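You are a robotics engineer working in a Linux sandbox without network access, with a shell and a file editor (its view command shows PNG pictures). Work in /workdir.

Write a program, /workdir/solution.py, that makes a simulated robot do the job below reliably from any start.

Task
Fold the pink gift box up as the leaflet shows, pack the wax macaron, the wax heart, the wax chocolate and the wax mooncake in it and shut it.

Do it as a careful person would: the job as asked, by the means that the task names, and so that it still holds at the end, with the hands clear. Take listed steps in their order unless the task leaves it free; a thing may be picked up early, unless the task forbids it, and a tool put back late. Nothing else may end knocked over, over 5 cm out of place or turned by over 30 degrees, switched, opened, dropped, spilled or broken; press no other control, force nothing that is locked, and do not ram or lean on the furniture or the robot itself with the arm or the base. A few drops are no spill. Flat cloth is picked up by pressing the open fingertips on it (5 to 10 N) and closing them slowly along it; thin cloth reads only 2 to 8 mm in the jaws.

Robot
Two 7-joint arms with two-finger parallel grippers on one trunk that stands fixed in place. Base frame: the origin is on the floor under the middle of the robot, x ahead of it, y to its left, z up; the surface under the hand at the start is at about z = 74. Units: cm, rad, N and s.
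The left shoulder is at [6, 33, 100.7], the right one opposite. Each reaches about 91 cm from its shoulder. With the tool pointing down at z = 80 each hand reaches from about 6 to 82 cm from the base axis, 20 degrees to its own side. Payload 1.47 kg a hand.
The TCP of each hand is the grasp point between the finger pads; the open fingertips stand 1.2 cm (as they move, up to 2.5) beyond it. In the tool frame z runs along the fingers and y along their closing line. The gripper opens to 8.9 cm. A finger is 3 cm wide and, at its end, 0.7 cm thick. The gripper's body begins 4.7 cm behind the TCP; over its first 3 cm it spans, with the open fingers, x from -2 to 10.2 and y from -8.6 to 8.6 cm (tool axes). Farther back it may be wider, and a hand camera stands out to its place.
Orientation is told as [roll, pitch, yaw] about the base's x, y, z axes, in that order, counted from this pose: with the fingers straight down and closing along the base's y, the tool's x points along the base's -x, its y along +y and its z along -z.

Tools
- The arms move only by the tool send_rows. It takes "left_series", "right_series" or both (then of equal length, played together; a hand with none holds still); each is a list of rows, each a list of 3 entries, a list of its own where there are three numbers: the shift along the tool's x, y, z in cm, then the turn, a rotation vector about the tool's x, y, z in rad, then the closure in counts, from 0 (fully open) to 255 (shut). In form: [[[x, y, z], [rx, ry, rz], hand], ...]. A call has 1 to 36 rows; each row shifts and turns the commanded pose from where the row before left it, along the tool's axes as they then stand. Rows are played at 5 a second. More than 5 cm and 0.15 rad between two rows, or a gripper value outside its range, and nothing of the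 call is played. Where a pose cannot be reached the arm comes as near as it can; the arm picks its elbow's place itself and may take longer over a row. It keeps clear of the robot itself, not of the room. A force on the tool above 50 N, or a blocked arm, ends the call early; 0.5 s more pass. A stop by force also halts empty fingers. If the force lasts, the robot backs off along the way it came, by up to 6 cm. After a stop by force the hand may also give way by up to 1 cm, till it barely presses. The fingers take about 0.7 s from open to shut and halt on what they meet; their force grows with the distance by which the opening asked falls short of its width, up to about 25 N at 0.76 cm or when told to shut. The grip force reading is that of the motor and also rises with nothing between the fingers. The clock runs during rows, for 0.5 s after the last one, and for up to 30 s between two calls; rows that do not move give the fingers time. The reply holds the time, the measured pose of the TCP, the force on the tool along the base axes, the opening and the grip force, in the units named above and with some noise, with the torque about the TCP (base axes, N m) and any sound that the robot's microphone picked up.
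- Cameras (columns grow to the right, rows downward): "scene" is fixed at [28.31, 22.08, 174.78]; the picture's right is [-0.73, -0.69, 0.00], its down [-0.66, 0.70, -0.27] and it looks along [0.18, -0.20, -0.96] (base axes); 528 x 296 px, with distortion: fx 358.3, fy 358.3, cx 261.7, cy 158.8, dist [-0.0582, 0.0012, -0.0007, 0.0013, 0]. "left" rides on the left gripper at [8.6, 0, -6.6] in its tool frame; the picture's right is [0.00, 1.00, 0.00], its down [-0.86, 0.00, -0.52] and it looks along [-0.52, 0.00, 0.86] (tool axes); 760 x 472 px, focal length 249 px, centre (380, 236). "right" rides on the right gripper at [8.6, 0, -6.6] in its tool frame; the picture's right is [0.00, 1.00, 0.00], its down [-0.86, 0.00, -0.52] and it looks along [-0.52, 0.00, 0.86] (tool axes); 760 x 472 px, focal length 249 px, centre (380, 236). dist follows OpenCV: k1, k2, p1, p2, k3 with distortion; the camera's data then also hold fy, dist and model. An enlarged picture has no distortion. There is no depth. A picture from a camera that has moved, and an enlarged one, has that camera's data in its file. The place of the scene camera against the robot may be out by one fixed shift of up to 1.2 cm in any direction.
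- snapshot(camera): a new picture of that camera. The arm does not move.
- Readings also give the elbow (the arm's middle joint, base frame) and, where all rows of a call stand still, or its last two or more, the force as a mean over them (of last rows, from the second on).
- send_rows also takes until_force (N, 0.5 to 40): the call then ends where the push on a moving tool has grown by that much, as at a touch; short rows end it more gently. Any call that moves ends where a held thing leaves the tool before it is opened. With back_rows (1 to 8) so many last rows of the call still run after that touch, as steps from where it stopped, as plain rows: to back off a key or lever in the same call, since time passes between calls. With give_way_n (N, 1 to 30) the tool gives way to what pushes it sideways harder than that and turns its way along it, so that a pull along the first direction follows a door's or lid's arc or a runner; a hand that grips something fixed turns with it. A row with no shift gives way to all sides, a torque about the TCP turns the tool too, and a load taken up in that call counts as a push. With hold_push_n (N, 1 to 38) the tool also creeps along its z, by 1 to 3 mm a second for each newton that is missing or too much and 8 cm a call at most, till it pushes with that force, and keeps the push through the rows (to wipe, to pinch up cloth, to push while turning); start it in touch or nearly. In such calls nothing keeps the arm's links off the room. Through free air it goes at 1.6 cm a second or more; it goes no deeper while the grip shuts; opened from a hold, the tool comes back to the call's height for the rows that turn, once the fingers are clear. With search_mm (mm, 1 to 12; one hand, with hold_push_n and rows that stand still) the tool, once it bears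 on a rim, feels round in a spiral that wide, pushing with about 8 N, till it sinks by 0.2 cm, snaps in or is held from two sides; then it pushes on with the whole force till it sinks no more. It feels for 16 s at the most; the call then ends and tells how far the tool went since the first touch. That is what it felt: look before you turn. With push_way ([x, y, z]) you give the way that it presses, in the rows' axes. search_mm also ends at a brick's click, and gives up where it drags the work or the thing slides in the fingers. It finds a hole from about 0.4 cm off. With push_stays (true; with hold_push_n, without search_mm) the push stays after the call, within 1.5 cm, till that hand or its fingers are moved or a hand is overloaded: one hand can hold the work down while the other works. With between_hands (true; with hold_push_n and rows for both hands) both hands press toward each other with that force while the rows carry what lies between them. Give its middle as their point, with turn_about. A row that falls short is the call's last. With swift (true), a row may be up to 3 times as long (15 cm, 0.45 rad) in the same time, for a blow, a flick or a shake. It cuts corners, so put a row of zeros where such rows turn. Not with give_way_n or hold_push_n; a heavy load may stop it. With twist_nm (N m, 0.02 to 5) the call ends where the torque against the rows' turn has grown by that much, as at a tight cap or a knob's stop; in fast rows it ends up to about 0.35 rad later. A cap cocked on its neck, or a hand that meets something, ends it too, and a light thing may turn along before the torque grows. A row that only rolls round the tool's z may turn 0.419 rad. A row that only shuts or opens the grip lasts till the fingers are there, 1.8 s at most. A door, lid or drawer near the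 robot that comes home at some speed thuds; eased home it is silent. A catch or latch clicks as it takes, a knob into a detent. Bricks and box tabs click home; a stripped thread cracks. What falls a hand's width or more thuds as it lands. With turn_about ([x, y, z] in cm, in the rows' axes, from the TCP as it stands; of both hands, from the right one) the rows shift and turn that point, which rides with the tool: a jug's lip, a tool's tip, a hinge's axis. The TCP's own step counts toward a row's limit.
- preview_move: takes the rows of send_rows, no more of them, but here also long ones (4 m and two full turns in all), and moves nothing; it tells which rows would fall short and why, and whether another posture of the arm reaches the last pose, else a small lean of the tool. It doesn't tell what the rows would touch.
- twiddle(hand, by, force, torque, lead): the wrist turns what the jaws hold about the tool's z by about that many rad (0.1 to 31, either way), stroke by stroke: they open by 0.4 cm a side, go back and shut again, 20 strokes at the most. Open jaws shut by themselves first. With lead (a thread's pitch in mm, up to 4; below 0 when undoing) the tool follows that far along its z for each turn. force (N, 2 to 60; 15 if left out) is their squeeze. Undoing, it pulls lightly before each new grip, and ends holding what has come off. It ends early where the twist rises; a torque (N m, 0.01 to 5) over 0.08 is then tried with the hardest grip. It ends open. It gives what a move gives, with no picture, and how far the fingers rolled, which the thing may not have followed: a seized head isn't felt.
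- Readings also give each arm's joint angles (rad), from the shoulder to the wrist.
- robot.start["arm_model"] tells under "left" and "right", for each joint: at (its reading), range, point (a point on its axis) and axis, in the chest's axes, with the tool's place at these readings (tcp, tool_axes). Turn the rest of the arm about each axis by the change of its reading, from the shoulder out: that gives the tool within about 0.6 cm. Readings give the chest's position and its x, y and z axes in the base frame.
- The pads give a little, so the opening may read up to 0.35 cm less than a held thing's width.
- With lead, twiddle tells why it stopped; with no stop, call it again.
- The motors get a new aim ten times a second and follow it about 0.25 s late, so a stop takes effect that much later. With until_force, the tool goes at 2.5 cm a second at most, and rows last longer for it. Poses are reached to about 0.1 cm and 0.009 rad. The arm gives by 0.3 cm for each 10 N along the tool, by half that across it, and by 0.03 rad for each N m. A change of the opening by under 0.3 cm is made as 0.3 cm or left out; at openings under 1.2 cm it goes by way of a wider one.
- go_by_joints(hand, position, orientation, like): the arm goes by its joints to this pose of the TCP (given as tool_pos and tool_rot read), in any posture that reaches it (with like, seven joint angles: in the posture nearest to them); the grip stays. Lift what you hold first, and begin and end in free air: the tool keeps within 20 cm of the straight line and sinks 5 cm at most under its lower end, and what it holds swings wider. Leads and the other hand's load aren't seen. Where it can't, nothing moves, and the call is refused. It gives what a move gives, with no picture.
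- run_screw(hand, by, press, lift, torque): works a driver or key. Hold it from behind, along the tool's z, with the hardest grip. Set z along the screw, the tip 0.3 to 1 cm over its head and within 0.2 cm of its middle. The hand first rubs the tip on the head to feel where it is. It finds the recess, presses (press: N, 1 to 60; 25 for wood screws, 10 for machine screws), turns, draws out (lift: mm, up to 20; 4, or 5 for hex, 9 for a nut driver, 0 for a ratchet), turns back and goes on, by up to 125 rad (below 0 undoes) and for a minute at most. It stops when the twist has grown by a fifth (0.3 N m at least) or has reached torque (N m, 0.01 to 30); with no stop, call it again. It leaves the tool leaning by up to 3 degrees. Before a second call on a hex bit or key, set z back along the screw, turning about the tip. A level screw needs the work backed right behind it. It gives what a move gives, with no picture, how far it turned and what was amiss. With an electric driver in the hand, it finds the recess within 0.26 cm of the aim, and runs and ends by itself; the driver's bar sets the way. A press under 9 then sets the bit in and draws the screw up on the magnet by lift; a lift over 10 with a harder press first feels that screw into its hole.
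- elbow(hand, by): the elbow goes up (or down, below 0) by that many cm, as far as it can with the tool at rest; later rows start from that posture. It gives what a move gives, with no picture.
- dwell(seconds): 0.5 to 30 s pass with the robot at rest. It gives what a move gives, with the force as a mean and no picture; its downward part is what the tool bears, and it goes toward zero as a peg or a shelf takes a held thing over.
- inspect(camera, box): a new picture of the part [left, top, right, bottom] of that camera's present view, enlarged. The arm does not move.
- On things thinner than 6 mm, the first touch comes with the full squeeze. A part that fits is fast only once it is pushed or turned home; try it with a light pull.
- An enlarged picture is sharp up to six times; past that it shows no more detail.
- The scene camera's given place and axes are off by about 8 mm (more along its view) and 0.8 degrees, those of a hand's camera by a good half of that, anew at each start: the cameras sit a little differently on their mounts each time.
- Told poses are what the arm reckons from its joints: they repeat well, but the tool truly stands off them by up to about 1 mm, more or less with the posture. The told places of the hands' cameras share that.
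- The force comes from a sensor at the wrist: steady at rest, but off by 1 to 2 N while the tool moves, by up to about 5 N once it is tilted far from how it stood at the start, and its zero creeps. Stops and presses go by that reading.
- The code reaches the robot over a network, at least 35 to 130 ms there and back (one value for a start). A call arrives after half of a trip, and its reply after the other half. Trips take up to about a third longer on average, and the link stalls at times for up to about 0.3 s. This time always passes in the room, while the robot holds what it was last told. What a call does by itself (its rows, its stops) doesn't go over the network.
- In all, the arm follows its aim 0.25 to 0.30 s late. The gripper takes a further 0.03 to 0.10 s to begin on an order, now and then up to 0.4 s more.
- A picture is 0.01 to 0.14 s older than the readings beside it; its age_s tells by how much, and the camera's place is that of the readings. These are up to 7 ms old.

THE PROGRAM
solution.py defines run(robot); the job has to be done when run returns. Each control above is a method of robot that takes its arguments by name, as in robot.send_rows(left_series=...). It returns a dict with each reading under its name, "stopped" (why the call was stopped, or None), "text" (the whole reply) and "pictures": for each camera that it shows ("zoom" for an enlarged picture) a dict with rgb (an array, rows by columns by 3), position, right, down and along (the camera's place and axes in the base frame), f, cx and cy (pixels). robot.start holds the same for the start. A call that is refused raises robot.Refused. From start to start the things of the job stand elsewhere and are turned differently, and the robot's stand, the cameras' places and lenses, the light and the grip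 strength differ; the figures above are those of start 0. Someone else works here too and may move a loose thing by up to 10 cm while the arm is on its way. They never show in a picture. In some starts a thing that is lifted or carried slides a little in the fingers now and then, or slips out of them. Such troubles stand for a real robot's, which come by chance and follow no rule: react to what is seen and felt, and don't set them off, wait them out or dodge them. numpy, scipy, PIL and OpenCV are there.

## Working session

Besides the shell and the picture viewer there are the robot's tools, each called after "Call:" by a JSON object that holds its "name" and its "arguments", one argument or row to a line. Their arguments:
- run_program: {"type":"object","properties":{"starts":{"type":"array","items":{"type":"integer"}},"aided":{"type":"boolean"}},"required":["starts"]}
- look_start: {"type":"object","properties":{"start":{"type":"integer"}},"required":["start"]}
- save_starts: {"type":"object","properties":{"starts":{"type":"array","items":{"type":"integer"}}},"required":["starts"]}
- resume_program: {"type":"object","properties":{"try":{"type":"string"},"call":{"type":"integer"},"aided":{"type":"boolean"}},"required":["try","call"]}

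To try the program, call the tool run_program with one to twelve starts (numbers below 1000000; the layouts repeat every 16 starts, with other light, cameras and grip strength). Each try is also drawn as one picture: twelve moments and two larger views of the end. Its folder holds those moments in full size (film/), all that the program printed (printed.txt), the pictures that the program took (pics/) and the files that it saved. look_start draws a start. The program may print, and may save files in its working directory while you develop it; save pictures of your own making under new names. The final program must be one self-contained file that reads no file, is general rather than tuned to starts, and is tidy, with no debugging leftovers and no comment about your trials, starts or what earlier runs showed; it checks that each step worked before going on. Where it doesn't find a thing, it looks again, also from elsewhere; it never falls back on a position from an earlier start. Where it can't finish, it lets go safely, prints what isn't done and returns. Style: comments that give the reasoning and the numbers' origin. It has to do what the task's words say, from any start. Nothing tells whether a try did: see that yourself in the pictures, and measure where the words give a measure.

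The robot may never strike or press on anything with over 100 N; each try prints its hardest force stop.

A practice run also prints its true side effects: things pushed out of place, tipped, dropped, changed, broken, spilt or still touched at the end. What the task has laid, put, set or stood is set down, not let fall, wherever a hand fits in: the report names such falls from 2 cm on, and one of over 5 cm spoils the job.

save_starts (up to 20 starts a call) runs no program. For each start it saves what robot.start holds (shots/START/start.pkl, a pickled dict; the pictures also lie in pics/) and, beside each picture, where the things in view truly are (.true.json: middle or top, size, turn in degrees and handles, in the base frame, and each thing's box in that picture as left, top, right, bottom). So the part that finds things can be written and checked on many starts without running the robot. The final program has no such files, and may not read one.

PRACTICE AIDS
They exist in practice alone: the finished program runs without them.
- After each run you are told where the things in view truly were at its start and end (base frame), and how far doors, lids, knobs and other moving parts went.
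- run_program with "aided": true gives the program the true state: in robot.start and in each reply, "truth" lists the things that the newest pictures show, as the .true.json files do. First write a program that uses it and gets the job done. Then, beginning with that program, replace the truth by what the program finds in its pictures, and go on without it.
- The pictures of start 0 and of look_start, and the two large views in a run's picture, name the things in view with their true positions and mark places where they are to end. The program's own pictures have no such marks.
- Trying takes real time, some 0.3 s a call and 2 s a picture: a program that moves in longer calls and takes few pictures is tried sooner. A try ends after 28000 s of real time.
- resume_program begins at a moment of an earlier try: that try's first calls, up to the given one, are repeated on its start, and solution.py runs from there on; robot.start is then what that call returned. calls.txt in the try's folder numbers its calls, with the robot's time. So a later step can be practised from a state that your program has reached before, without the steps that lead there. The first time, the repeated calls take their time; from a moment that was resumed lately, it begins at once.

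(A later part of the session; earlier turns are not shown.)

```bash
cd /workdir && cat src/c_box.py src/b_picture.py; cat dev/dbg.py dev/rs.py dev/sl.sh
```

```text
# ---------------------------------------------------------------------------- the box

def mirrored(half):
    return half + [(-u, v) for u, v in reversed(half)]


def blank_panels():
    """name: (parent, point on its crease, way from the crease into the panel, outline).

    All in the flat blank's u and v, measured in enlarged pictures of it.
    """
    panels = {
        "base": (None, None, None, mirrored([(7.65, -5.9), (7.65, 5.9)])),
        "front wall": ("base", (0, -5.9), (0, -1), mirrored([(7.8, -5.9), (7.8, -9.8)])),
        "wall top": ("front wall", (0, -9.8), (0, -1), mirrored([(7.4, -9.8), (7.4, -10.5)])),
        "inner wall": ("wall top", (0, -10.5), (0, -1), mirrored(
            [(7.4, -10.5), (7.15, -14.2), (5.9, -14.2), (5.8, -14.5), (2.7, -14.5), (2.6, -14.2)])),
        "back wall": ("base", (0, 5.9), (0, 1), mirrored([(7.7, 5.9), (7.7, 9.8)])),
        "lid": ("back wall", (0, 9.8), (0, 1), mirrored([(7.25, 9.8), (7.25, 20.65)])),
        "flap": ("lid", (0, 20.65), (0, 1), mirrored([(6.8, 20.65), (5.6, 23.8)])),
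    }
    wing = [(7.25, 10.4), (7.9, 10.55), (8.5, 11.0), (9.15, 11.75), (9.75, 12.65), (10.37, 13.95),
            (10.37, 18.85), (7.25, 20.05)]
    for name, s in (("near", 1), ("far", -1)):
        side = [(7.65, -5.6), (11.6, -5.6), (11.6, 5.6), (7.65, 5.6)]
        panels[name + " side"] = ("base", (s * 7.65, 0), (s, 0), [(s * u, v) for u, v in side])
        panels[name + " wing"] = ("lid", (s * 7.25, 0), (s, 0), [(s * u, v) for u, v in wing])
        for end, e, tip in (("back", 1, 10.3), ("front", -1, 10.6)):
            ear = [(7.97, 5.6), (11.42, 5.6), (11.42, tip - 2.05), (10.45, tip), (7.97, tip)]
            panels[f"{name} {end} ear"] = (
                name + " side", (0, e * 5.6), (0, e), [(s * u, e * v) for u, v in ear])
    return panels


PANELS = blank_panels()
NAMES = list(PANELS)
HALF = 0.15  # half the card's thickness; the creases lie in its middle


class Blank:
    """The flat blank as a raster of panel numbers, with points along its panels' edges."""

    CELL, CORNER = 0.05, vec(-13, -16)

    def __init__(self):
        self.raster = np.full((820, 520), -1, np.int16)
        for number, panel in enumerate(PANELS.values()):
            outline = np.round((np.array(panel[3]) - self.CORNER) / self.CELL).astype(np.int32)
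            cv2.fillPoly(self.raster, [outline], number)
        rows = []
        for number, panel in enumerate(PANELS.values()):
            outline = np.array(panel[3], float)
            sense = np.sign(cv2.contourArea(np.float32(outline), oriented=True))
            for a, b in zip(outline, np.roll(outline, -1, 0)):
                count = int(norm(b - a) / 0.45)
                outward = sense * unit([b[1] - a[1], a[0] - b[0]])
                rows += [[number, *(a + (b - a) * (i + 0.5) / count), *outward] for i in range(count)]
        rows = np.array(rows)
        self.panel, self.point, self.outward = rows[:, 0].astype(int), rows[:, 1:3], rows[:, 3:]
        corners = [(n, *corner) for n, panel in enumerate(PANELS.values()) for corner in panel[3]]
        self.corner_panel, self.corner = np.int32(corners)[:, 0], np.array(corners)[:, 1:]
        self.cut = self.panel_at(self.point + 0.1 * self.outward) < 0
        grid = np.mgrid[-11:11.1:1.8, -13.6:24:1.8].reshape(2, -1).T
        self.inside = grid[self.panel_at(grid) >= 0]

    def panel_at(self, points):
        cells = np.round(np.clip((points - self.CORNER) / self.CELL, 0, [519, 819])).astype(int)
        return self.raster[cells[..., 1], cells[..., 0]]


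BLANK = Blank()


class Box:
    """The box as it is believed to stand: place, yaw and the angle of every crease."""

    def __init__(self, x, y, yaw):
        self.state = dict.fromkeys(NAMES[1:], 0.0) | {"x": x, "y": y, "yaw": yaw}

    def __getitem__(self, key):
        return self.state[key]

    def __setitem__(self, key, value):
        self.state[key] = float(value)

    @property
    def origin(self):
        return vec(self["x"], self["y"], TABLE)

    @property
    def axes(self):
        return turn(Z, self["yaw"])

    def to_world(self, points):
        return self.origin + np.asarray(points, float) @ self.axes.T

    def from_world(self, points):
        return (points - self.origin) @ self.axes

    def toward(self, goal, share):
        """The x, y and yaw of a place that share of the way to the goal."""
        x, y, _ = self.origin + share * (goal.origin - self.origin)
        return {"x": x, "y": y, "yaw": self["yaw"] + share * wrap(goal["yaw"] - self["yaw"])}

    def placings(self):
        """Per panel the turn and shift that take flat (u, v, off its middle) to the world."""
        placed = {"base": (self.axes, self.origin + HALF * Z)}
        for name in NAMES[1:]:
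            parent, point, way, _ = PANELS[name]
            axes, shift = placed[parent]
            folded = axes @ turn(vec(way[1], -way[0], 0), self[name])
            placed[name] = folded, shift + (axes - folded) @ vec(*point, 0)
        return tuple(map(np.array, zip(*placed.values())))

    def points(self, panel, flat, off=0.0):
        axes, shifts = self.placings()
        local = np.column_stack([flat, np.broadcast_to(off, len(flat))])
        return np.einsum("nij,nj->ni", axes[panel], local) + shifts[panel]

    def blocked(self, picture, pixels, depth=np.inf, but=-1):
        """Which of the pixels show a panel, other than `but`, nearer than that depth."""
        rays, place = picture.rays(pixels), picture.place
        hit = np.zeros(len(pixels), bool)
        for number, (axes, shift) in enumerate(zip(*self.placings())):
            start, way = (place - shift) @ axes, rays @ axes
            slope = np.where(abs(way[:, 2]) < 1e-6, 1e-6, way[:, 2])
            enter, leave = np.sort((vec(-HALF, HALF)[:, None] - start[2]) / slope, 0)
            # A ray that runs along inside the card is tried where it passes the panel's middle.
            middle = BLANK.corner[BLANK.corner_panel == number].mean(0)
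            passing = np.clip(way[:, :2] @ (middle - start[:2]) / (way ** 2).sum(1), enter, leave)
            for far in (enter, passing, leave):
                on = BLANK.panel_at(start[:2] + far[:, None] * way[:, :2]) == number
                hit |= on & (far > 0) & (far < depth) & (but != number)
        return hit

    def edges(self, picture, reach, panels=None):
        """Look for the panels' edges in a picture, within `reach` cm of where they should be.

        An edge can be seen where the pink ends: against the background, or at the card's
        black and white cut face. Returns those edge points and what was found for each.
        """
        keep = np.isin(BLANK.panel, range(len(NAMES)) if panels is None else panels)
        panel, flat, outward = BLANK.panel[keep], BLANK.point[keep], BLANK.outward[keep]
        normals = self.placings()[0][panel][:, :, 2]
        middle = self.points(panel, flat)
        face = HALF * np.sign(((picture.place - middle) * normals).sum(1))
        pixel = picture.project(self.points(panel, flat, face))
        along = picture.project(self.points(panel, flat + 0.1 * outward[:, ::-1] * [1, -1], face))
        across = (along - pixel)[:, ::-1] * [1, -1]
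        across /= np.linalg.norm(across, axis=1, keepdims=True) + 1e-9
        inner = picture.project(self.points(panel, flat - 0.6 * outward, face))
        room = ((pixel - inner) * across).sum(1)
        across *= np.sign(room)[:, None]
        cut_width = ((picture.project(self.points(panel, flat, -face)) - pixel) * across).sum(1)
        depth = (middle - picture.place) @ picture.axes[:, 2]
        on_cut = BLANK.cut[keep] & (cut_width > 2.5)
        on_outline = ~self.blocked(picture, pixel + 3 * across)
        seen = (on_cut | on_outline) & (abs(room) > 2) & (depth > 3) & picture.shows(pixel, 8)
        seen &= ~self.blocked(picture, pixel - 1.5 * across, depth - 0.4, panel)
        seen &= picture.read(picture.finger, pixel - 3 * across) < 0.3
        panel, flat, face, pixel, across, depth = (
            a[seen] for a in (panel, flat, face, pixel, across, depth))

        scale = picture.focal / depth  # pixels to the cm
        steps = np.maximum(reach * scale, 1.5)[:, None] * np.linspace(-1, 1, 25)

        def line(layer, offsets):
            return picture.read(layer, pixel[:, None] + offsets[..., None] * across[:, None])

        def fall(offsets):
            return line(picture.flush, offsets - 1) - line(picture.flush, offsets + 1)

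        ends = (line(picture.pink, steps - 2.5) > 0.6) & (line(picture.pink, steps + 2) < 0.55)
        strength = np.where(ends, fall(steps), 0) * np.linspace(1, 0.6, 13)[abs(np.arange(-12, 13))]
        best = strength.argmax(1)
        near = steps[np.arange(len(best)), best, None] + np.linspace(-1.5, 1.5, 7)
        weight = np.maximum(fall(near), 0) ** 2 + 1e-9
        offset = (near * weight).sum(1) / weight.sum(1)
        return {"panel": panel, "flat": flat, "face": face, "across": across, "scale": scale,
                "target": pixel + offset[:, None] * across, "offset": offset,
                "found": (strength.max(1) > 0.03) & (abs(offset) < steps[:, -1] + 0.5)}

    def support(self, pictures):
        """The share of the edge points that should be visible and are found."""
        found = np.concatenate([self.edges(p, 0.25)["found"] for p in pictures])
        return found.sum() / (len(found) + 4)

    def overlap(self, picture):
        """By how many pixels the pink outweighs the rest within the model's silhouette."""
        pixels = picture.project(self.points(BLANK.corner_panel, BLANK.corner))
        pixels = np.int32(np.round(np.clip(pixels, -3000, 3000)))
        mask = np.zeros(picture.pink.shape, np.uint8)
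        for number in range(len(NAMES)):
            cv2.fillPoly(mask, [pixels[BLANK.corner_panel == number]], 1)
        mask = mask > 0
        return (2 * picture.pink[mask] - 1) @ (1 - picture.finger[mask])

    def fit(self, pictures, creases=(), cameras=(), reach=1.0):
        """Move the model onto the edges in the pictures by robust Gauss-Newton steps.

        Place and yaw are free, and so are the creases and camera mounts named. Other creases
        may give a little, unless they are still flat.
        """
        # Each unknown comes with the size of change that is to be expected of it.
        unknowns = [(self.state, "x", 1), (self.state, "y", 1), (self.state, "yaw", 3)]
        unknowns += [(self.state, name, 10 if name in creases else 1.5)
                     for name in NAMES[1:] if name in creases or self[name]]
        unknowns += [(camera.mount, i, 0.3) for camera in cameras for i in range(6)]
        spread = vec(*(size for _, _, size in unknowns))
        first = vec(*(store[key] for store, key, _ in unknowns))
        for reach in np.geomspace(reach, 0.25, 6):
            matches = [(p, self.edges(p, reach)) for p in pictures]

            def misses():
                return np.concatenate([
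                    ((p.project(self.points(m["panel"], m["flat"], m["face"])) - m["target"])
                     * m["across"]).sum(1)[m["found"]] for p, m in matches])

            miss, slopes = misses(), []
            for store, key, size in unknowns:
                store[key] += 0.01 * size
                slopes.append((misses() - miss) / 0.01)
                store[key] -= 0.01 * size
            slopes = np.array(slopes).T
            moved = (vec(*(store[key] for store, key, _ in unknowns)) - first) / spread
            step = np.zeros(len(unknowns))
            for slack in (12 * reach, 6 * reach, 4 * reach):  # pixels
                weighted = slopes.T / (1 + ((miss + slopes @ step) / slack) ** 2) ** 2
                step = -np.linalg.solve(weighted @ slopes + 4 * np.eye(len(step)),
                                        weighted @ miss + 4 * moved)
            for (store, key, size), change in zip(unknowns, step):
                store[key] += change * size
        return self.support(pictures)

    def scan(self, pictures, creases, options):
        """Give the creases that row of angles which suits silhouettes and edges best.

        Where the pictures do not tell, the row nearest to the believed angles wins.
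        """
        panels = [i for i, name in enumerate(NAMES) if {name, PANELS[name][0]} & set(creases)]
        believed = vec(*(self[name] for name in creases))

        def score(angles):
            self.state.update(zip(creases, angles))
            found = np.concatenate([self.edges(p, 0.3, panels)["found"] for p in pictures])
            return (found.sum() - 0.6 * len(found) + sum(map(self.overlap, pictures)) / 50
                    - 0.15 * min(norm(angles - believed), 30))

        self.state.update(zip(creases, max(options, key=score)))

    def search(self, pictures, span, swing):
        """Coarse search for place and yaw: pink on the panels and none just around them."""
        inside = self.points(BLANK.panel_at(BLANK.inside), BLANK.inside)
        ring = self.points(BLANK.panel, BLANK.point + 1.2 * BLANK.outward)[BLANK.cut][::3]
        shifts = np.mgrid[-span:span + 0.1, -span:span + 0.1, 0:1].reshape(3, -1, 1).transpose(1, 2, 0)
        yaws = self["yaw"] + np.arange(-swing, swing + 0.1, 4)
        score = np.zeros((len(yaws), len(shifts)))
        for picture in pictures:
            outside = ring[~self.blocked(picture, picture.project(ring))]
            for points, sign in ((inside, 1), (outside, -0.5)):
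                local = self.from_world(points)
                for i, yaw in enumerate(yaws):
                    pixels = picture.project(self.origin + local @ turn(Z, yaw).T + shifts)
                    score[i] += sign * picture.read(picture.pink, pixels).sum(1)
        i, j = np.unravel_index(score.argmax(), score.shape)
        self["x"], self["y"] = (self.origin + shifts[j, 0])[:2]
        self["yaw"] = yaws[i]


# ---------------------------------------------------------------------------- pictures

class Camera:
    """What is learnt about one hand camera: its colour cast and how it sits on its mount."""

    def __init__(self):
        self.grey = None  # the table top's red, green and blue in this camera
        self.mount = np.zeros(6)  # shift along and turn about the picture's own axes


class Picture:
    """A hand-camera picture, its colours given as log ratios against the grey table top.

    Such ratios hardly change with the light, with shadows or with the camera's colour cast.
    """

    def __init__(self, shot, camera):
        self.camera = camera
        self.told_place = np.array(shot["position"], float)
        self.told_axes = np.column_stack([shot["right"], shot["down"], shot["along"]])
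        self.focal, self.centre = shot["f"], vec(shot["cx"], shot["cy"])
        rgb = cv2.GaussianBlur(np.array(shot["rgb"], np.float32), (0, 0), 0.8) + 4
        self.size = vec(rgb.shape[1], rgb.shape[0])
        if camera.grey is None:
            camera.grey = self.table_colour(rgb)
        rgb /= camera.grey
        self.red = np.log(rgb[..., 0] / rgb[..., 1])
        self.blue = np.log(rgb[..., 2] / rgb[..., 1])
        self.light = np.log(rgb[..., 1])
        self.flush = rgb[..., 0] - rgb[..., 1]  # linear in the pixels, so its edges are unbiased
        # The card reads red 0.35, blue 0.04, and up to red 0.6 in the shade of its own walls.
        self.pink = np.clip(np.minimum.reduce([
            self.red / 0.3, (0.8 - self.red) / 0.15, (0.22 - abs(self.blue - 0.04)) / 0.1]), 0, 1)
        # The table's colour keeps within 0.01 of its mean; floor and paper are 0.1 or more off.
        self.bare = np.float32((np.hypot(self.red, self.blue) < 0.055) & (self.light > -0.9))
        self.finger = np.float32((self.light < -0.9) & (self.red < 0.17))
        self.bare[-60:], self.finger[-50:] = 0, 1  # the gripper's own grey body fills these rows

    def table_colour(self, rgb):
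        """Median of the colourless pixels where the hands work, which is mostly bare table."""
        x, y = np.meshgrid(np.arange(46, 66, 0.5), np.arange(-42, 42, 0.5))
        pixels = self.project(np.column_stack([x.ravel(), y.ravel(), np.full(x.size, TABLE)]))
        pixels = pixels[self.shows(pixels)].astype(int)
        colours = rgb[pixels[:, 1], pixels[:, 0]]
        ratios = np.log(colours[:, [0, 2]] / colours[:, [1]])
        plain = (abs(ratios) < 0.22).all(1) & (colours[:, 1] > 0.5 * np.median(colours[:, 1]))
        green = np.median(colours[plain, 1])
        red, blue = np.exp(np.median(ratios[plain], 0))
        return np.float32([red, 1, blue]) * green

    @property
    def place(self):
        return self.told_place + self.told_axes @ self.camera.mount[:3]

    @property
    def axes(self):
        return self.told_axes @ Rotation.from_rotvec(self.camera.mount[3:], True).as_matrix()

    def project(self, points):
        local = (points - self.place) @ self.axes
        return self.centre + self.focal * local[..., :2] / np.maximum(local[..., 2:], 1e-3)

    def rays(self, pixels):
        plane = (pixels - self.centre) / self.focal
        return np.column_stack([plane, np.ones(len(plane))]) @ self.axes.T

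    def ground(self, pixels, height):
        """Where the pixels' rays meet the level plane at that height over the table."""
        rays = self.rays(pixels)
        reach = (TABLE + height - self.place[2]) / np.minimum(rays[:, 2:], -1e-3)
        return (self.place + rays * reach)[:, :2]

    def shows(self, pixels, margin=2):
        return ((pixels >= margin) & (pixels < self.size - 1 - margin)).all(-1)

    @staticmethod
    def read(layer, pixels):
        return map_coordinates(layer, [pixels[..., 1], pixels[..., 0]], order=1, prefilter=False)



# ======================= debugging (not part of the final program)
import json as _json, sys as _sys, time as _time, pickle as _pickle, traceback as _tb
np.set_printoptions(precision=2, suppress=True, linewidth=220)
_TH = {}; _LF = open('log.txt', 'w'); _N = [0]
_MAP = {n: 'pink gift box ' + n.replace('near', 'right').replace('far', 'left').replace('wing', 'lid wing').replace('flap', 'lid flap') for n in NAMES[1:]}
def _ab(n): return ''.join(w[0] for w in n.split()) if ' ' in n else n[:3]
def _log(*a): _LF.write(' '.join(map(str, a)) + '\n'); _LF.flush()
def _say(*a): _log('##', *a)
def _loud(*a): _sys.stdout.write(' '.join(map(str, (_N[0],) + a)) + '\n'); _log('##', *a)
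def print(*a): (_say if 'is folded' in a[0] else _loud)(*a)
def _where():
    f = _sys._getframe(2); out = []
    while f:
        if f.f_code.co_name not in ('call', 'move', 'go', 'to', 'by', 'along', '_call', '<lambda>', 'run', 'work', '_run', '<module>', '_w', '_look', 'do', 'refine'): out.append('%s:%d' % (f.f_code.co_name, f.f_lineno))
        if f.f_code.co_name in ('run', '_run'): break
        f = f.f_back
    return '<'.join(out[:2])
class _Proxy:
    def __init__(s, r): s.r = r; s.start = r.start; s.Refused = r.Refused; s.bench = None
    def __getattr__(s, k):
        f = getattr(s.r, k)
        def _w(**a):
            try: r = f(**a)
            except s.r.Refused as e: _say('REFUSED', k, _where(), e); raise
            _N[0] += 1; fresh = {}
            for t in r.get('truth') or []: _TH[t['name']] = t; fresh[t['name']] = t
            extra = [l[:170] for l in r['text'].split('\n') if not l.startswith(('left_', 'right_', 'clock', 'chest', 'left joints', 'right joints', 'taken', 'stops so', 'hardest')) and 'as much as was asked' not in l]
            b = s.bench
            if 'clock' in r and b:
                old = b.reading; b.reading = r; x = _TH.get('pink gift box')
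                _log(_N[0], '%.0f' % r['clock'], _where(), k[:4], *['| %s %s F%s w%.2f' % (h.name[0], h.tip, h.force.round(1), h.read('width')) for h in b.hands],
                     '|', x and (x['centre'][:2], x['yaw'], x['tilt']), ' '.join('%s%d' % (_ab(n), round(fresh[m]['now'])) for n, m in _MAP.items() if m in fresh and abs(fresh[m]['now']) > 1.5), *extra)
                b.reading = old
            else: _log(_N[0], _where(), k, a.get('camera'))
            if [l for l in extra if 'click' not in l]: _say('  !', _N[0], _where(), *extra)
            return r
        return _w
_look0 = Bench.look; _LOOKS = []
def _look(self, hands, scans=()):
    before = dict(self.box.state); n0 = _N[0]
    try: P = _look0(self, hands, scans)
    finally:
        _LOOKS.append(dict(n=n0, hands=[h.name for h in hands], before=before, after=dict(self.box.state), scans=scans, where=_where(), cams={h.name: (h.camera.grey, h.camera.mount.copy()) for h in self.hands}, truth={k: dict(v) for k, v in _TH.items() if 'gift' in k or 'wax' in k}))
        _pickle.dump(_LOOKS, open('looks.pkl', 'wb'))
    b = self.box; x = _TH.get('pink gift box'); f = _say if scans else _log
    f('look', _N[0], _where(), 's%.2f' % b.support(P), vec(b['x'], b['y'], wrap(b['yaw'] - 180)), 'err' if x else '', vec(b['x'] - x['centre'][0], b['y'] - x['centre'][1], wrap(b['yaw'] - x['yaw'])) if x else '',
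      ' '.join('%s%d%s' % (_ab(n), round(b[n]), '/%d' % round(_TH[_MAP[n]]['now']) if _MAP[n] in _TH else '') for c, _ in scans for n in c))
    if scans or len(hands) == 2:
        self_state = dict(box=dict(b.state), cams=[(h.camera.grey, h.camera.mount) for h in self.hands], sweets={k: s.outline for k, s in self.sweets.items()}, n=_N[0], edge=self.table.edge, clutter=np.float16(self.table.clutter))
        _pickle.dump(self_state, open('state_%03d.pkl' % _N[0], 'wb'))
    return P
Bench.look = _look
def _wrap(cls, name, fmt):
    f0 = getattr(cls, name) if isinstance(cls, type) else globals()[name]
    def _w(*a, **k):
        r = f0(*a, **k); fmt(r, *a, **k); return r
    setattr(cls, name, _w) if isinstance(cls, type) else globals().__setitem__(name, _w)
def _sw(self): return ' '.join('%s%s%s' % (k[:3], s.centre.round(1), (s.centre - _TH['wax ' + k]['centre'][:2]).round(1) if 'wax ' + k in _TH else '') for k, s in self.sweets.items())
_wrap(Bench, 'survey', lambda r, s: _say('survey edge', s.table.edge, vec(s.box['x'], s.box['y'], s.box['yaw']), _sw(s)))
_wrap(Bench, 'calibrate', lambda r, s: _log('cal', [h.camera.mount for h in s.hands]))
_wrap(None, 'choose_places', lambda r, s: _say('places', [(p['x'], p['y']) for p in r] and [(float(p['x']), float(p['y'])) for p in r]))
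_wrap(Bench, 'plan_grasp', lambda g, s, h, sw, spot, put: _say('plan', _N[0], h.name, sw.name, sw.centre.round(1), '->', spot.round(1), 'pick %d put %d lean %d' % (g.pick, g.put, np.degrees(np.arcsin(g.leant[0, 2])))))
_wrap(Bench, 'carry', lambda r, s, *a, **k: _log('carried', _sw(s)))
_wrap(Bench, 'seek', lambda r, s, n: _say('seek', _N[0], n))
_init0 = Bench.__init__
def _init(self, robot): _init0(self, robot); robot.bench = self
Bench.__init__ = _init
def _restore(bench, st):
    bench.box.state.update(st['box']); bench.sweets = {k: Sweet(k, np.array(o)) for k, o in st['sweets'].items()}
    for h, (g, m) in zip(bench.hands, st['cams']): h.camera.grey = np.float32(g); h.camera.mount[:] = m
    t = bench.table = Table.__new__(Table); t.points = t.CORNER + t.CELL * np.moveaxis(np.indices(t.SHAPE), 0, -1); t.edge = st['edge']; t.on_top = t.points[..., 0] > t.edge + 1; t.clutter = np.float32(st['clutter'])
def _resume(robot, blob, first, last=99, pre=None):
    import base64, zlib
    bench = Bench(robot); _restore(bench, _pickle.loads(zlib.decompress(base64.b64decode(blob))))
    _N[0] = _BASE
    for h in bench.hands:
        if h.pose[2] < 0.1: h.pose = *h.pose[:2], 0.0
    places = choose_places(bench) if _PLACES is None else [Box(x, y, 180) for x, y in _PLACES]
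    if pre: pre(bench)
    try:
        for step in STEPS[first:last + 1]: do(bench, step, places)
    except Trouble as t: _say('STOPPED', t); let_go(bench)
    return bench
def _true(bench, hand):
    bench.picture(hand); x = _TH['pink gift box']; b = bench.box
    b['x'], b['y'], b['yaw'] = x['centre'][0], x['centre'][1], x['yaw']
    for n, m in _MAP.items():
        if m in _TH: b[n] = _TH[m]['now']
def _bench(robot, n):
    import base64, zlib
    bench = Bench(robot); _restore(bench, _pickle.loads(zlib.decompress(base64.b64decode(_BLOB)))); _N[0] = n
    return bench
_run0 = run
def run(robot):
    t = _time.time(); p = _Proxy(robot)
    try: globals().get('_test', _run0)(p)
    except Exception: _loud(_tb.format_exc()[-900:])
    _loud('end calls', _N[0], 'clock', p.bench.reading['clock'], 'real %.0f' % (_time.time() - t))
#!/usr/bin/env python3
"""rs.py RUN CALL FIRST [LAST] [extra.py]: build a solution that resumes from the state pickled at that call"""
import sys,glob,zlib,base64,re,os,ast
run,st=(sys.argv[1]+':*').split(':')[:2]; run,call,first=int(run),int(sys.argv[2]),int(sys.argv[3]); last=int(sys.argv[4]) if len(sys.argv)>4 else 99
d=glob.glob('/workdir/runs/%03d_start%s'%(run,st))[0]
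blob=base64.b64encode(zlib.compress(open(d+'/state_%03d.pkl'%call,'rb').read())).decode()
m=re.search(r'places (\[.*\])',open(d+'/log.txt').read())
extra=open(sys.argv[5]).read() if len(sys.argv)>5 else '_pre = None\n'
open('/workdir/dev/_rs.py','w').write('\n_BASE=%d; _PLACES=%s\n_BLOB=%r\ndef _test(robot):\n    _log("## places", _PLACES); _resume(robot,_BLOB,%d,%d,_pre)\n'%(call,m[1] if m else None,blob,first,last)+extra)
os.system('sh /workdir/dev/mk.sh dev/dbg.py dev/_rs.py'); print(os.path.basename(d),call)
#!/bin/sh
# sl.sh RUN FROM TO [hand l|r|b] : compact log
f=$(ls -d /workdir/runs/$(printf %03d ${1%%:*})_start$(echo $1 | grep -q : && echo ${1##*:} || echo "*"))/log.txt
python3 - "$f" $2 $3 ${4:-b} "${5:-}" <<'P'
import sys,re
f,a,b,h,keep=sys.argv[1],int(sys.argv[2]),int(sys.argv[3]),sys.argv[4],sys.argv[5].split(',') if sys.argv[5] else None
n=0
for l in open(f):
    m=re.match(r'(\d+) ',l)
    if m: n=int(m[1])
    if not a<=n<=b or 'snapshot' in l: continue
    p=l.rstrip().split(' | ')
    if len(p)>=4:
        head=p[0].split(); t=p[3]
        t=re.sub(r'\(\[(.*?), (.*?)\], (.*?), (.*?)\)',r'(\1 \2 \3 t\4)',t)
        if keep: t=re.sub(r' ([a-z]+)(-?\d+)(?= |$)',lambda m:m[0] if m[1] in keep else '',t)
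        sq=lambda s:re.sub(r'\s+',' ',s).replace('[ ','[').replace(' ]',']')
        print(head[0],head[2].split('<')[0],*([sq(p[1])] if h in'lb' else []),*([sq(p[2])] if h in 'rb' else []),t[:200])
    else: print(l.rstrip()[:230])
P
```

```bash
cd /workdir && sh dev/sl.sh 75:7 300 360 l fw,wt,iw
```

```text
300 wait:784 l [4.73 -2.93 0.72] F[0.1 -0.8 -0.4] w0.00 (57.5 -4.0 -179.0 t0)
301 fold_ears:1309 l [0.07 -12.97 12.07] F[0.5 -0.1 -0.6] w0.00 (57.5 -4.0 -179.0 t0)
302 rise:699 l [0.01 -12.94 12.02] F[0.4 -0.3 -0.6] w0.00 (57.3 -4.1 -179.0 t0)
303 swing:705 l [-0. -12.95 12.01] F[0.3 -0.3 -0.5] w0.00 (57.3 -4.1 -179.0 t0)
304 swing:705 l [0.01 -8.03 11.97] F[0.3 -0.7 -0.4] w0.00 (57.3 -4.1 -179.0 t0)
## look 306 stand_by:952 s0.95 [57.4  -4.01  1.32] err [0.1  0.09 0.32] fs79/79 ns81/80 fbe91/90 ffe90/89 nbe90/89 nfe89/89
307 swing:705 l [0.02 -13.96 10.06] F[0.1 -0.2 -0.4] w0.00 (57.3 -4.1 -179.0 t0)
308 swing:705 l [0. -14. 9.95] F[0.5 -0.4 -0.5] w0.00 (57.3 -4.1 -179.0 t0)
look 309 hold_base:1194<raise_front:1326 s0.92 [57.36 -4.07  1.42] err [0.06 0.03 0.42]
310 press:720 l [-0.07 -14.07 9.95] F[0.6 -0.4 -0.5] w0.00 (57.3 -4.1 -179.0 t0)
311 press:722 l [-0.07 -14.06 9.95] F[0.7 -0.4 -0.4] w0.00 (57.3 -4.0 -179.0 t0)
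312 bear_down:731 l [-0.06 -14.07 9.96] F[0.6 -0.4 -0.4] w0.00 (57.4 -4.0 -179.0 t0)
313 bear_down:731 l [-0.04 -14.07 9.97] F[0.6 -0.5 -0.5] w0.00 (57.4 -4.0 -179.0 t0)
314 bear_down:731 l [-0.04 -14.06 9.97] F[0.7 -0.3 -0.4] w0.00 (57.4 -4.0 -179.0 t0)
315 bear_down:731 l [-0.04 -14.07 9.97] F[0.6 -0.4 -0.4] w0.00 (57.4 -4.0 -179.0 t0)
316 bear_down:731 l [-0.05 -14.07 9.97] F[0.5 -0.5 -0.4] w0.00 (57.4 -4.0 -179.0 t0)
look 317 raise_front:1327 s0.86 [57.63 -4.    1.46] err [ 0.23 -0.    0.46]
318 drag_up:1205 l [0.06 -14.76 2.54] F[0.3 -0.6 -0.2] w4.40 (57.4 -4.0 -179.0 t0)
319 drag_up:1207 l [-0.03 -14.73 0.03] F[-0.1 0.3 2.4] w4.40 (57.4 -4.0 -179.0 t0)
320 drag_up:1208 l [-0.03 -14.09 0.04] F[0.4 -4.9 4.7] w4.48 (57.4 -4.0 -179.0 t0)
321 drag_up:1229 l [-0.04 -14.07 0.04] F[-0.9 -5.6 1.8] w4.52 (57.4 -4.0 -179.0 t0)
322 drag_up:1229 l [-0.02 -14.07 0.04] F[-1. -5.6 1.8] w4.52 (57.4 -4.0 -179.0 t0)
323 drag_up:1229 l [-0.01 -13.94 0.94] F[-0.5 -8.2 0.1] w4.56 (57.4 -4.0 -179.0 t0) fw4 wt4 iw3
324 drag_up:1229 l [0. -13.67 2.2] F[-0.1 -6.2 0.7] w4.52 (57.4 -4.0 -179.0 t0) fw9 wt8 iw7
325 drag_up:1229 l [-0.01 -13.14 3.36] F[0.4 -6.7 1.1] w4.52 (57.4 -4.0 -179.0 t0) fw13 wt12 iw11
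326 drag_up:1229 l [0.05 -11.94 4.55] F[0.7 -0. 0.1] w4.40 (57.4 -4.0 -179.0 t0)
327 drag_up:1231 l [0.04 -14.98 1.57] F[0. 0.3 -0.1] w4.40 (57.4 -4.0 -179.0 t0)
328 drag_up:1205 l [0.03 -14.74 2.54] F[-0.1 0. -0.3] w4.40 (57.4 -4.0 -179.0 t0)
329 drag_up:1207 l [0. -14.73 0.05] F[1.1 -0.2 3.4] w4.40 (57.4 -4.0 -179.0 t0)
330 drag_up:1208 l [-0. -14.1 0.02] F[1. -4.9 4.7] w4.48 (57.4 -4.0 -179.0 t0)
331 drag_up:1229 l [-0. -14.08 0.01] F[0.4 -5.8 3.5] w4.52 (57.4 -4.0 -179.0 t0)
332 drag_up:1229 l [0.01 -14.08 0.02] F[-0.1 -5.8 2.1] w4.52 (57.4 -4.0 -179.0 t0)
333 drag_up:1229 l [-0.01 -13.95 1.09] F[0.1 -6.9 0.2] w4.52 (57.4 -4.0 -179.0 t0) fw4 wt4 iw3
334 drag_up:1229 l [-0.01 -13.59 2.37] F[0.5 -7. 0.8] w4.52 (57.4 -4.0 -179.0 t0) fw9 wt9 iw8
335 drag_up:1229 l [0.01 -13.14 3.38] F[0.4 -6.8 1.3] w4.52 (57.4 -4.0 -179.0 t0) fw14 wt12 iw11
336 drag_up:1229 l [0.08 -11.85 4.57] F[0.2 -0. 0.2] w4.40 (57.4 -4.0 -179.0 t0)
337 drag_up:1231 l [0.1 -14.98 1.5] F[0. 0.1 0.1] w4.40 (57.4 -4.0 -179.0 t0)
338 drag_up:1205 l [0.09 -14.74 2.54] F[0.1 0.1 0.1] w4.40 (57.4 -4.0 -179.0 t0)
339 drag_up:1207 l [0.01 -14.74 0.03] F[0.7 -0.2 3.4] w4.40 (57.4 -4.0 -179.0 t0)
340 drag_up:1208 l [-0.1 -14.07 0.02] F[0.8 -5.2 4.7] w4.48 (57.4 -4.0 -179.0 t0)
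341 drag_up:1229 l [-0.1 -14.05 0.02] F[0.3 -6.1 3.6] w4.52 (57.4 -4.0 -179.0 t0)
342 drag_up:1229 l [-0.09 -14.06 0.03] F[-0.4 -6. 2.] w4.52 (57.4 -4.0 -179.0 t0)
343 drag_up:1229 l [-0.04 -13.94 1.14] F[-1.5 -6.9 0.4] w4.52 (57.4 -4.1 -179.0 t0) fw4 wt4 iw3
344 drag_up:1229 l [-0.06 -13.6 2.33] F[-0.3 -7.5 0.9] w4.52 (57.4 -4.1 -179.0 t0) fw9 wt8 iw7
345 drag_up:1229 l [-0.04 -13.09 3.44] F[-0.1 -6.9 1.3] w4.52 (57.4 -4.1 -179.0 t0) fw14 wt12 iw11
346 drag_up:1229 l [0.06 -11.94 4.71] F[0.3 0.1 0.] w4.40 (57.4 -4.1 -179.0 t0)
347 drag_up:1231 l [0.07 -14.99 1.49] F[-0. -0.1 -0.2] w4.40 (57.4 -4.1 -179.0 t0)
348 drag_up:1205 l [0.04 -14.75 2.52] F[0. 0. 0.2] w4.40 (57.4 -4.1 -179.0 t0)
349 drag_up:1207 l [-0.01 -14.72 0.05] F[1.3 -0.9 3.2] w4.40 (57.4 -4.1 -179.0 t0)
350 drag_up:1208 l [-0.08 -14.07 0.] F[0.9 -5.4 4.9] w4.52 (57.4 -4.1 -179.0 t0)
351 drag_up:1229 l [-0.08 -14.05 -0.01] F[0.2 -6.3 3.7] w4.52 (57.4 -4.1 -179.0 t0)
352 drag_up:1229 l [-0.08 -14.06 0.] F[-0.7 -6.1 1.8] w4.52 (57.4 -4.1 -179.0 t0)
353 drag_up:1229 l [-0.05 -13.94 1.1] F[-1.3 -6.7 0.1] w4.52 (57.4 -4.1 -179.0 t0) fw5 wt3 iw3
354 drag_up:1229 l [-0.04 -13.6 2.28] F[0.6 -7.6 0.6] w4.52 (57.4 -4.1 -179.0 t0) fw9 wt8 iw7
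355 drag_up:1229 l [-0.04 -13.12 3.41] F[-0.1 -7. 1.] w4.52 (57.4 -4.1 -179.0 t0) fw14 wt12 iw11
356 drag_up:1229 l [0.06 -12.07 4.63] F[0.4 -0. 0.2] w4.40 (57.4 -4.1 -179.0 t0)
357 drag_up:1231 l [0.02 -14.97 1.52] F[0.3 -0.1 -0.2] w4.40 (57.4 -4.1 -179.0 t0)
## Trying again, since the edge does not come up
358 rise:699 l [-0.02 -14.94 1.51] F[0.3 -0. -0.1] w4.40 (57.1 -4.2 -179.0 t0)
359 grip:648 l [0.01 -15.74 1.64] F[0.2 -0.3 -0.2] w5.88 (57.1 -4.2 -179.0 t0)
360 let_go:1715 l [-0.03 -16.34 7.72] F[0.4 -0.2 -0.1] w5.88 (57.1 -4.2 -179.0 t0)
```

```bash
cd /workdir && grep -n 'drag_up' runs/075_start0/log.txt | tail -30 | cut -c1-200
```

```text
107:94 126 drag_up:1229<<genexpr>:1239 send | l [ 0.1  -1.12  1.1 ] F[ 6.7 -0.1 20.8] w0.00 | r [-10.57   1.09   2.31] F[-9.6  0.3  1.6] w4.56 | ([47.0, 0.0], 180.0, 0) fs36
108:95 127 drag_up:1229<<genexpr>:1239 send | l [ 0.09 -1.12  1.11] F[ 5.2 -0.2 18.5] w0.00 | r [-10.32   1.07   2.57] F[-9.8  0.3  2.2] w4.56 | ([47.0, 0.0], 180.0, 0) fs41
109:96 128 drag_up:1231<<genexpr>:1239 send | l [ 0.11 -1.13  1.12] F[ 2.5  1.4 18.4] w0.00 | r [-12.35   0.95   1.59] F[-0.5 -0.4 -0.2] w4.36 | ([47.0, 0.0], 180.0, 0) fs16
127:113 170 drag_up:1205<<genexpr>:1239 send | l [ 0.1  -0.89  1.12] F[ 2.3  1.2 18.3] w0.00 | r [12.19  0.86  2.54] F[-0.3 -0.5 -0.3] w4.44 | ([47.0, 0.0], 180.0, 0) fs84 fbe-9 ffe-9
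128:114 172 drag_up:1207<<genexpr>:1239 send | l [ 0.1  -0.89  1.12] F[ 2.   1.1 18.2] w0.00 | r [12.19  0.98 -0.11] F[0.3 0.8 1.7] w4.44 | ([47.0, 0.0], 180.0, 0) fs84 fbe-9 ffe-9
129:115 174 drag_up:1208<<genexpr>:1239 send | l [-0.04 -0.95  1.11] F[ 0.3  1.1 17.4] w0.00 | r [11.38  0.9  -0.11] F[6.1 1.3 2.5] w4.44 | ([47.2, 0.1], 180.0, 0) fs84 fbe-9 ffe-9
130:116 175 drag_up:1229<<genexpr>:1239 send | l [ 0.06 -0.91  1.11] F[-2.4 -0.1 18. ] w0.00 | r [11.42  1.   -0.13] F[9.6 1.7 3.1] w4.52 | ([47.2, 0.1], -180.0, 0) fs84 fbe-9 ffe-9
131:117 176 drag_up:1229<<genexpr>:1239 send | l [ 0.1  -0.89  1.11] F[-3.5  0.4 18.6] w0.00 | r [11.47  1.02 -0.13] F[9.5 1.3 1.7] w4.52 | ([47.2, 0.1], -180.0, 0) fs84 fbe-9 ffe-9
132:118 177 drag_up:1229<<genexpr>:1239 send | l [ 0.1  -0.92  1.16] F[ 0.3 -0.8  1.5] w0.00 | r [11.41  1.03  0.13] F[0.1 0.3 0.3] w4.32 | ([47.4, 0.1], -180.0, 0) fs84 fbe-9 ffe-9 stopped in row 1 (
133:##   ! 118 drag_up:1229<<genexpr>:1239 stopped in row 1 (right hand): the held thing left the tool; the commanded pose is now the measured one
134:119 178 drag_up:1229<<genexpr>:1239 send | l [ 0.07 -0.86  1.1 ] F[-5.4 -0.1 21.1] w0.00 | r [11.26  1.15  0.24] F[ 4.9  1.  -0.9] w4.44 | ([47.5, 0.0], -180.0, 0) ns3 fs84 fbe-9 ffe-9
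135:120 179 drag_up:1229<<genexpr>:1239 send | l [ 0.09 -0.89  1.1 ] F[-5.4  1.2 19.4] w0.00 | r [11.22  1.11  0.11] F[10.5  0.5  0.4] w4.52 | ([47.5, 0.0], -180.0, 0) fs84 fbe-9 ffe-9
136:121 180 drag_up:1229<<genexpr>:1239 send | l [ 0.1  -0.89  1.1 ] F[-6.   0.5 19.3] w0.00 | r [11.23  1.12  0.46] F[ 9.1  0.6 -0.5] w4.52 | ([47.5, 0.0], -180.0, 0) ns6 fs84 fbe-9 ffe-9
137:122 181 drag_up:1229<<genexpr>:1239 send | l [ 0.1  -0.89  1.1 ] F[-5.2 -0.1 21.4] w0.00 | r [11.14  1.12  0.78] F[10.4  0.6 -1.2] w4.52 | ([47.5, 0.0], -180.0, 0) ns12 fs84 fbe-9 ffe-9
138:123 182 drag_up:1229<<genexpr>:1239 send | l [ 0.1  -0.89  1.1 ] F[-6.6  0.7 18.6] w0.00 | r [10.99  1.14  1.23] F[10.9  1.3 -0.3] w4.56 | ([47.5, 0.0], -180.0, 0) ns18 fs84 fbe-9 ffe-9
139:124 183 drag_up:1229<<genexpr>:1239 send | l [ 0.09 -0.88  1.1 ] F[-4.  -1.5 22.4] w0.00 | r [10.85  1.14  1.6 ] F[11.8  1.8  0.6] w4.56 | ([47.5, 0.0], -180.0, 0) ns24 fs84 fbe-9 ffe-9
140:125 184 drag_up:1229<<genexpr>:1239 send | l [ 0.1 -0.9  1.1] F[-8.6  1.4 17.9] w0.00 | r [10.6   1.12  2.07] F[10.1  1.5  1.8] w4.52 | ([47.5, 0.1], -180.0, 0) ns32 fs84 fbe-9 ffe-9
141:126 184 drag_up:1229<<genexpr>:1239 send | l [ 0.1  -0.89  1.1 ] F[-4.1 -1.3 22.2] w0.00 | r [10.34  1.14  2.44] F[9.4 2.1 2.7] w4.52 | ([47.5, 0.1], -180.0, 0) ns39 fs84 fbe-9 ffe-9
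142:127 186 drag_up:1231<<genexpr>:1239 send | l [ 0.1  -0.89  1.1 ] F[-3.5 -0.4 21.2] w0.00 | r [12.42  0.95  1.53] F[-0.1  0.2  0.3] w4.32 | ([47.5, 0.1], -180.0, 0) ns15 fs84 fbe-9 ffe-9
235:210 346 drag_up:1205<<genexpr>:1239 send | l [  0.03 -14.76   2.54] F[-0.5  0.7  0.4] w4.36 | r [0.06 2.57 1.13] F[ 0.1  0.8 20.1] w0.00 | ([46.9, 0.1], -179.0, 0) ns80 nbe89 nfe90 fs80 fbe89 ffe8
236:211 347 drag_up:1207<<genexpr>:1239 send | l [  0.01 -14.79   0.03] F[ 1.3 -0.9  3.4] w4.40 | r [0.06 2.56 1.14] F[ 0.2  0.7 20.3] w0.00 | ([46.9, 0.1], -179.0, 0) ns80 nbe89 nfe90 fs80 fbe89 ffe8
237:212 349 drag_up:1208<<genexpr>:1239 send | l [ -0.08 -14.12   0.02] F[-0.5 -6.2  4.5] w4.52 | r [0.06 2.56 1.13] F[ 0.2  0.7 20.1] w0.00 | ([46.9, 0.1], -179.0, 0) ns80 nbe89 nfe90 fs80 fbe89 ffe8
238:213 350 drag_up:1229<<genexpr>:1239 send | l [ -0.07 -14.12   0.01] F[ 0.  -5.5  3.4] w4.48 | r [0.06 2.57 1.13] F[ 0.2  0.7 19.8] w0.00 | ([46.9, 0.1], -179.0, 0) ns80 nbe89 nfe90 fs80 fbe89 ffe8
239:214 351 drag_up:1229<<genexpr>:1239 send | l [ -0.07 -14.11   0.01] F[-1.  -6.9  1.4] w4.52 | r [0.06 2.56 1.13] F[ 1.2  2.7 21.4] w0.00 | ([46.9, 0.1], -179.0, 0) ns80 nbe89 nfe90 fs80 fbe89 ffe8
240:215 352 drag_up:1229<<genexpr>:1239 send | l [ -0.07 -13.96   1.14] F[-1.6 -6.6 -0.1] w4.52 | r [0.06 2.57 1.13] F[ 0.9  3.  20.9] w0.00 | ([46.9, 0.1], -179.0, 0) fw4 wt4 iw3 ns80 nbe89 nfe90 fs8
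241:216 353 drag_up:1229<<genexpr>:1239 send | l [  0.01 -13.66   2.25] F[-0.2 -7.4  0.5] w4.52 | r [0.07 2.6  1.13] F[-1.3  1.3 18. ] w0.00 | ([46.9, 0.0], -179.0, 0) fw8 wt8 iw7 ns80 nbe89 nfe90 fs8
242:217 354 drag_up:1229<<genexpr>:1239 send | l [  0.02 -13.15   3.5 ] F[ 0.2 -6.5  0.8] w4.52 | r [0.06 2.56 1.13] F[ 1.5  3.2 21.7] w0.00 | ([46.9, 0.0], -179.0, 0) fw14 wt12 iw10 ns80 nbe89 nfe90 
243:218 355 drag_up:1229<<genexpr>:1239 send | l [  0.   -12.55   4.49] F[-0.1 -6.7  1.7] w4.52 | r [0.05 2.57 1.13] F[-0.7  2.8 18.5] w0.00 | ([46.9, 0.0], -179.0, 0) fw20 wt14 iw12 ns80 nbe89 nfe90 
244:219 356 drag_up:1229<<genexpr>:1239 send | l [  0.01 -11.7    5.5 ] F[ 0.7 -6.7  3.2] w4.52 | r [0.06 2.56 1.13] F[ 0.8  2.7 20.6] w0.00 | ([46.9, 0.0], -179.0, 0) fw29 wt14 iw13 ns80 nbe89 nfe90 
245:220 359 drag_up:1231<<genexpr>:1239 send | l [  0.07 -15.09   1.44] F[ 0.3 -0.2 -0.4] w4.36 | r [0.06 2.57 1.13] F[-0.4  1.2 20.3] w0.00 | ([46.9, 0.0], -179.0, 0) fw8 ns80 nbe89 nfe90 fs80 fbe89 
```

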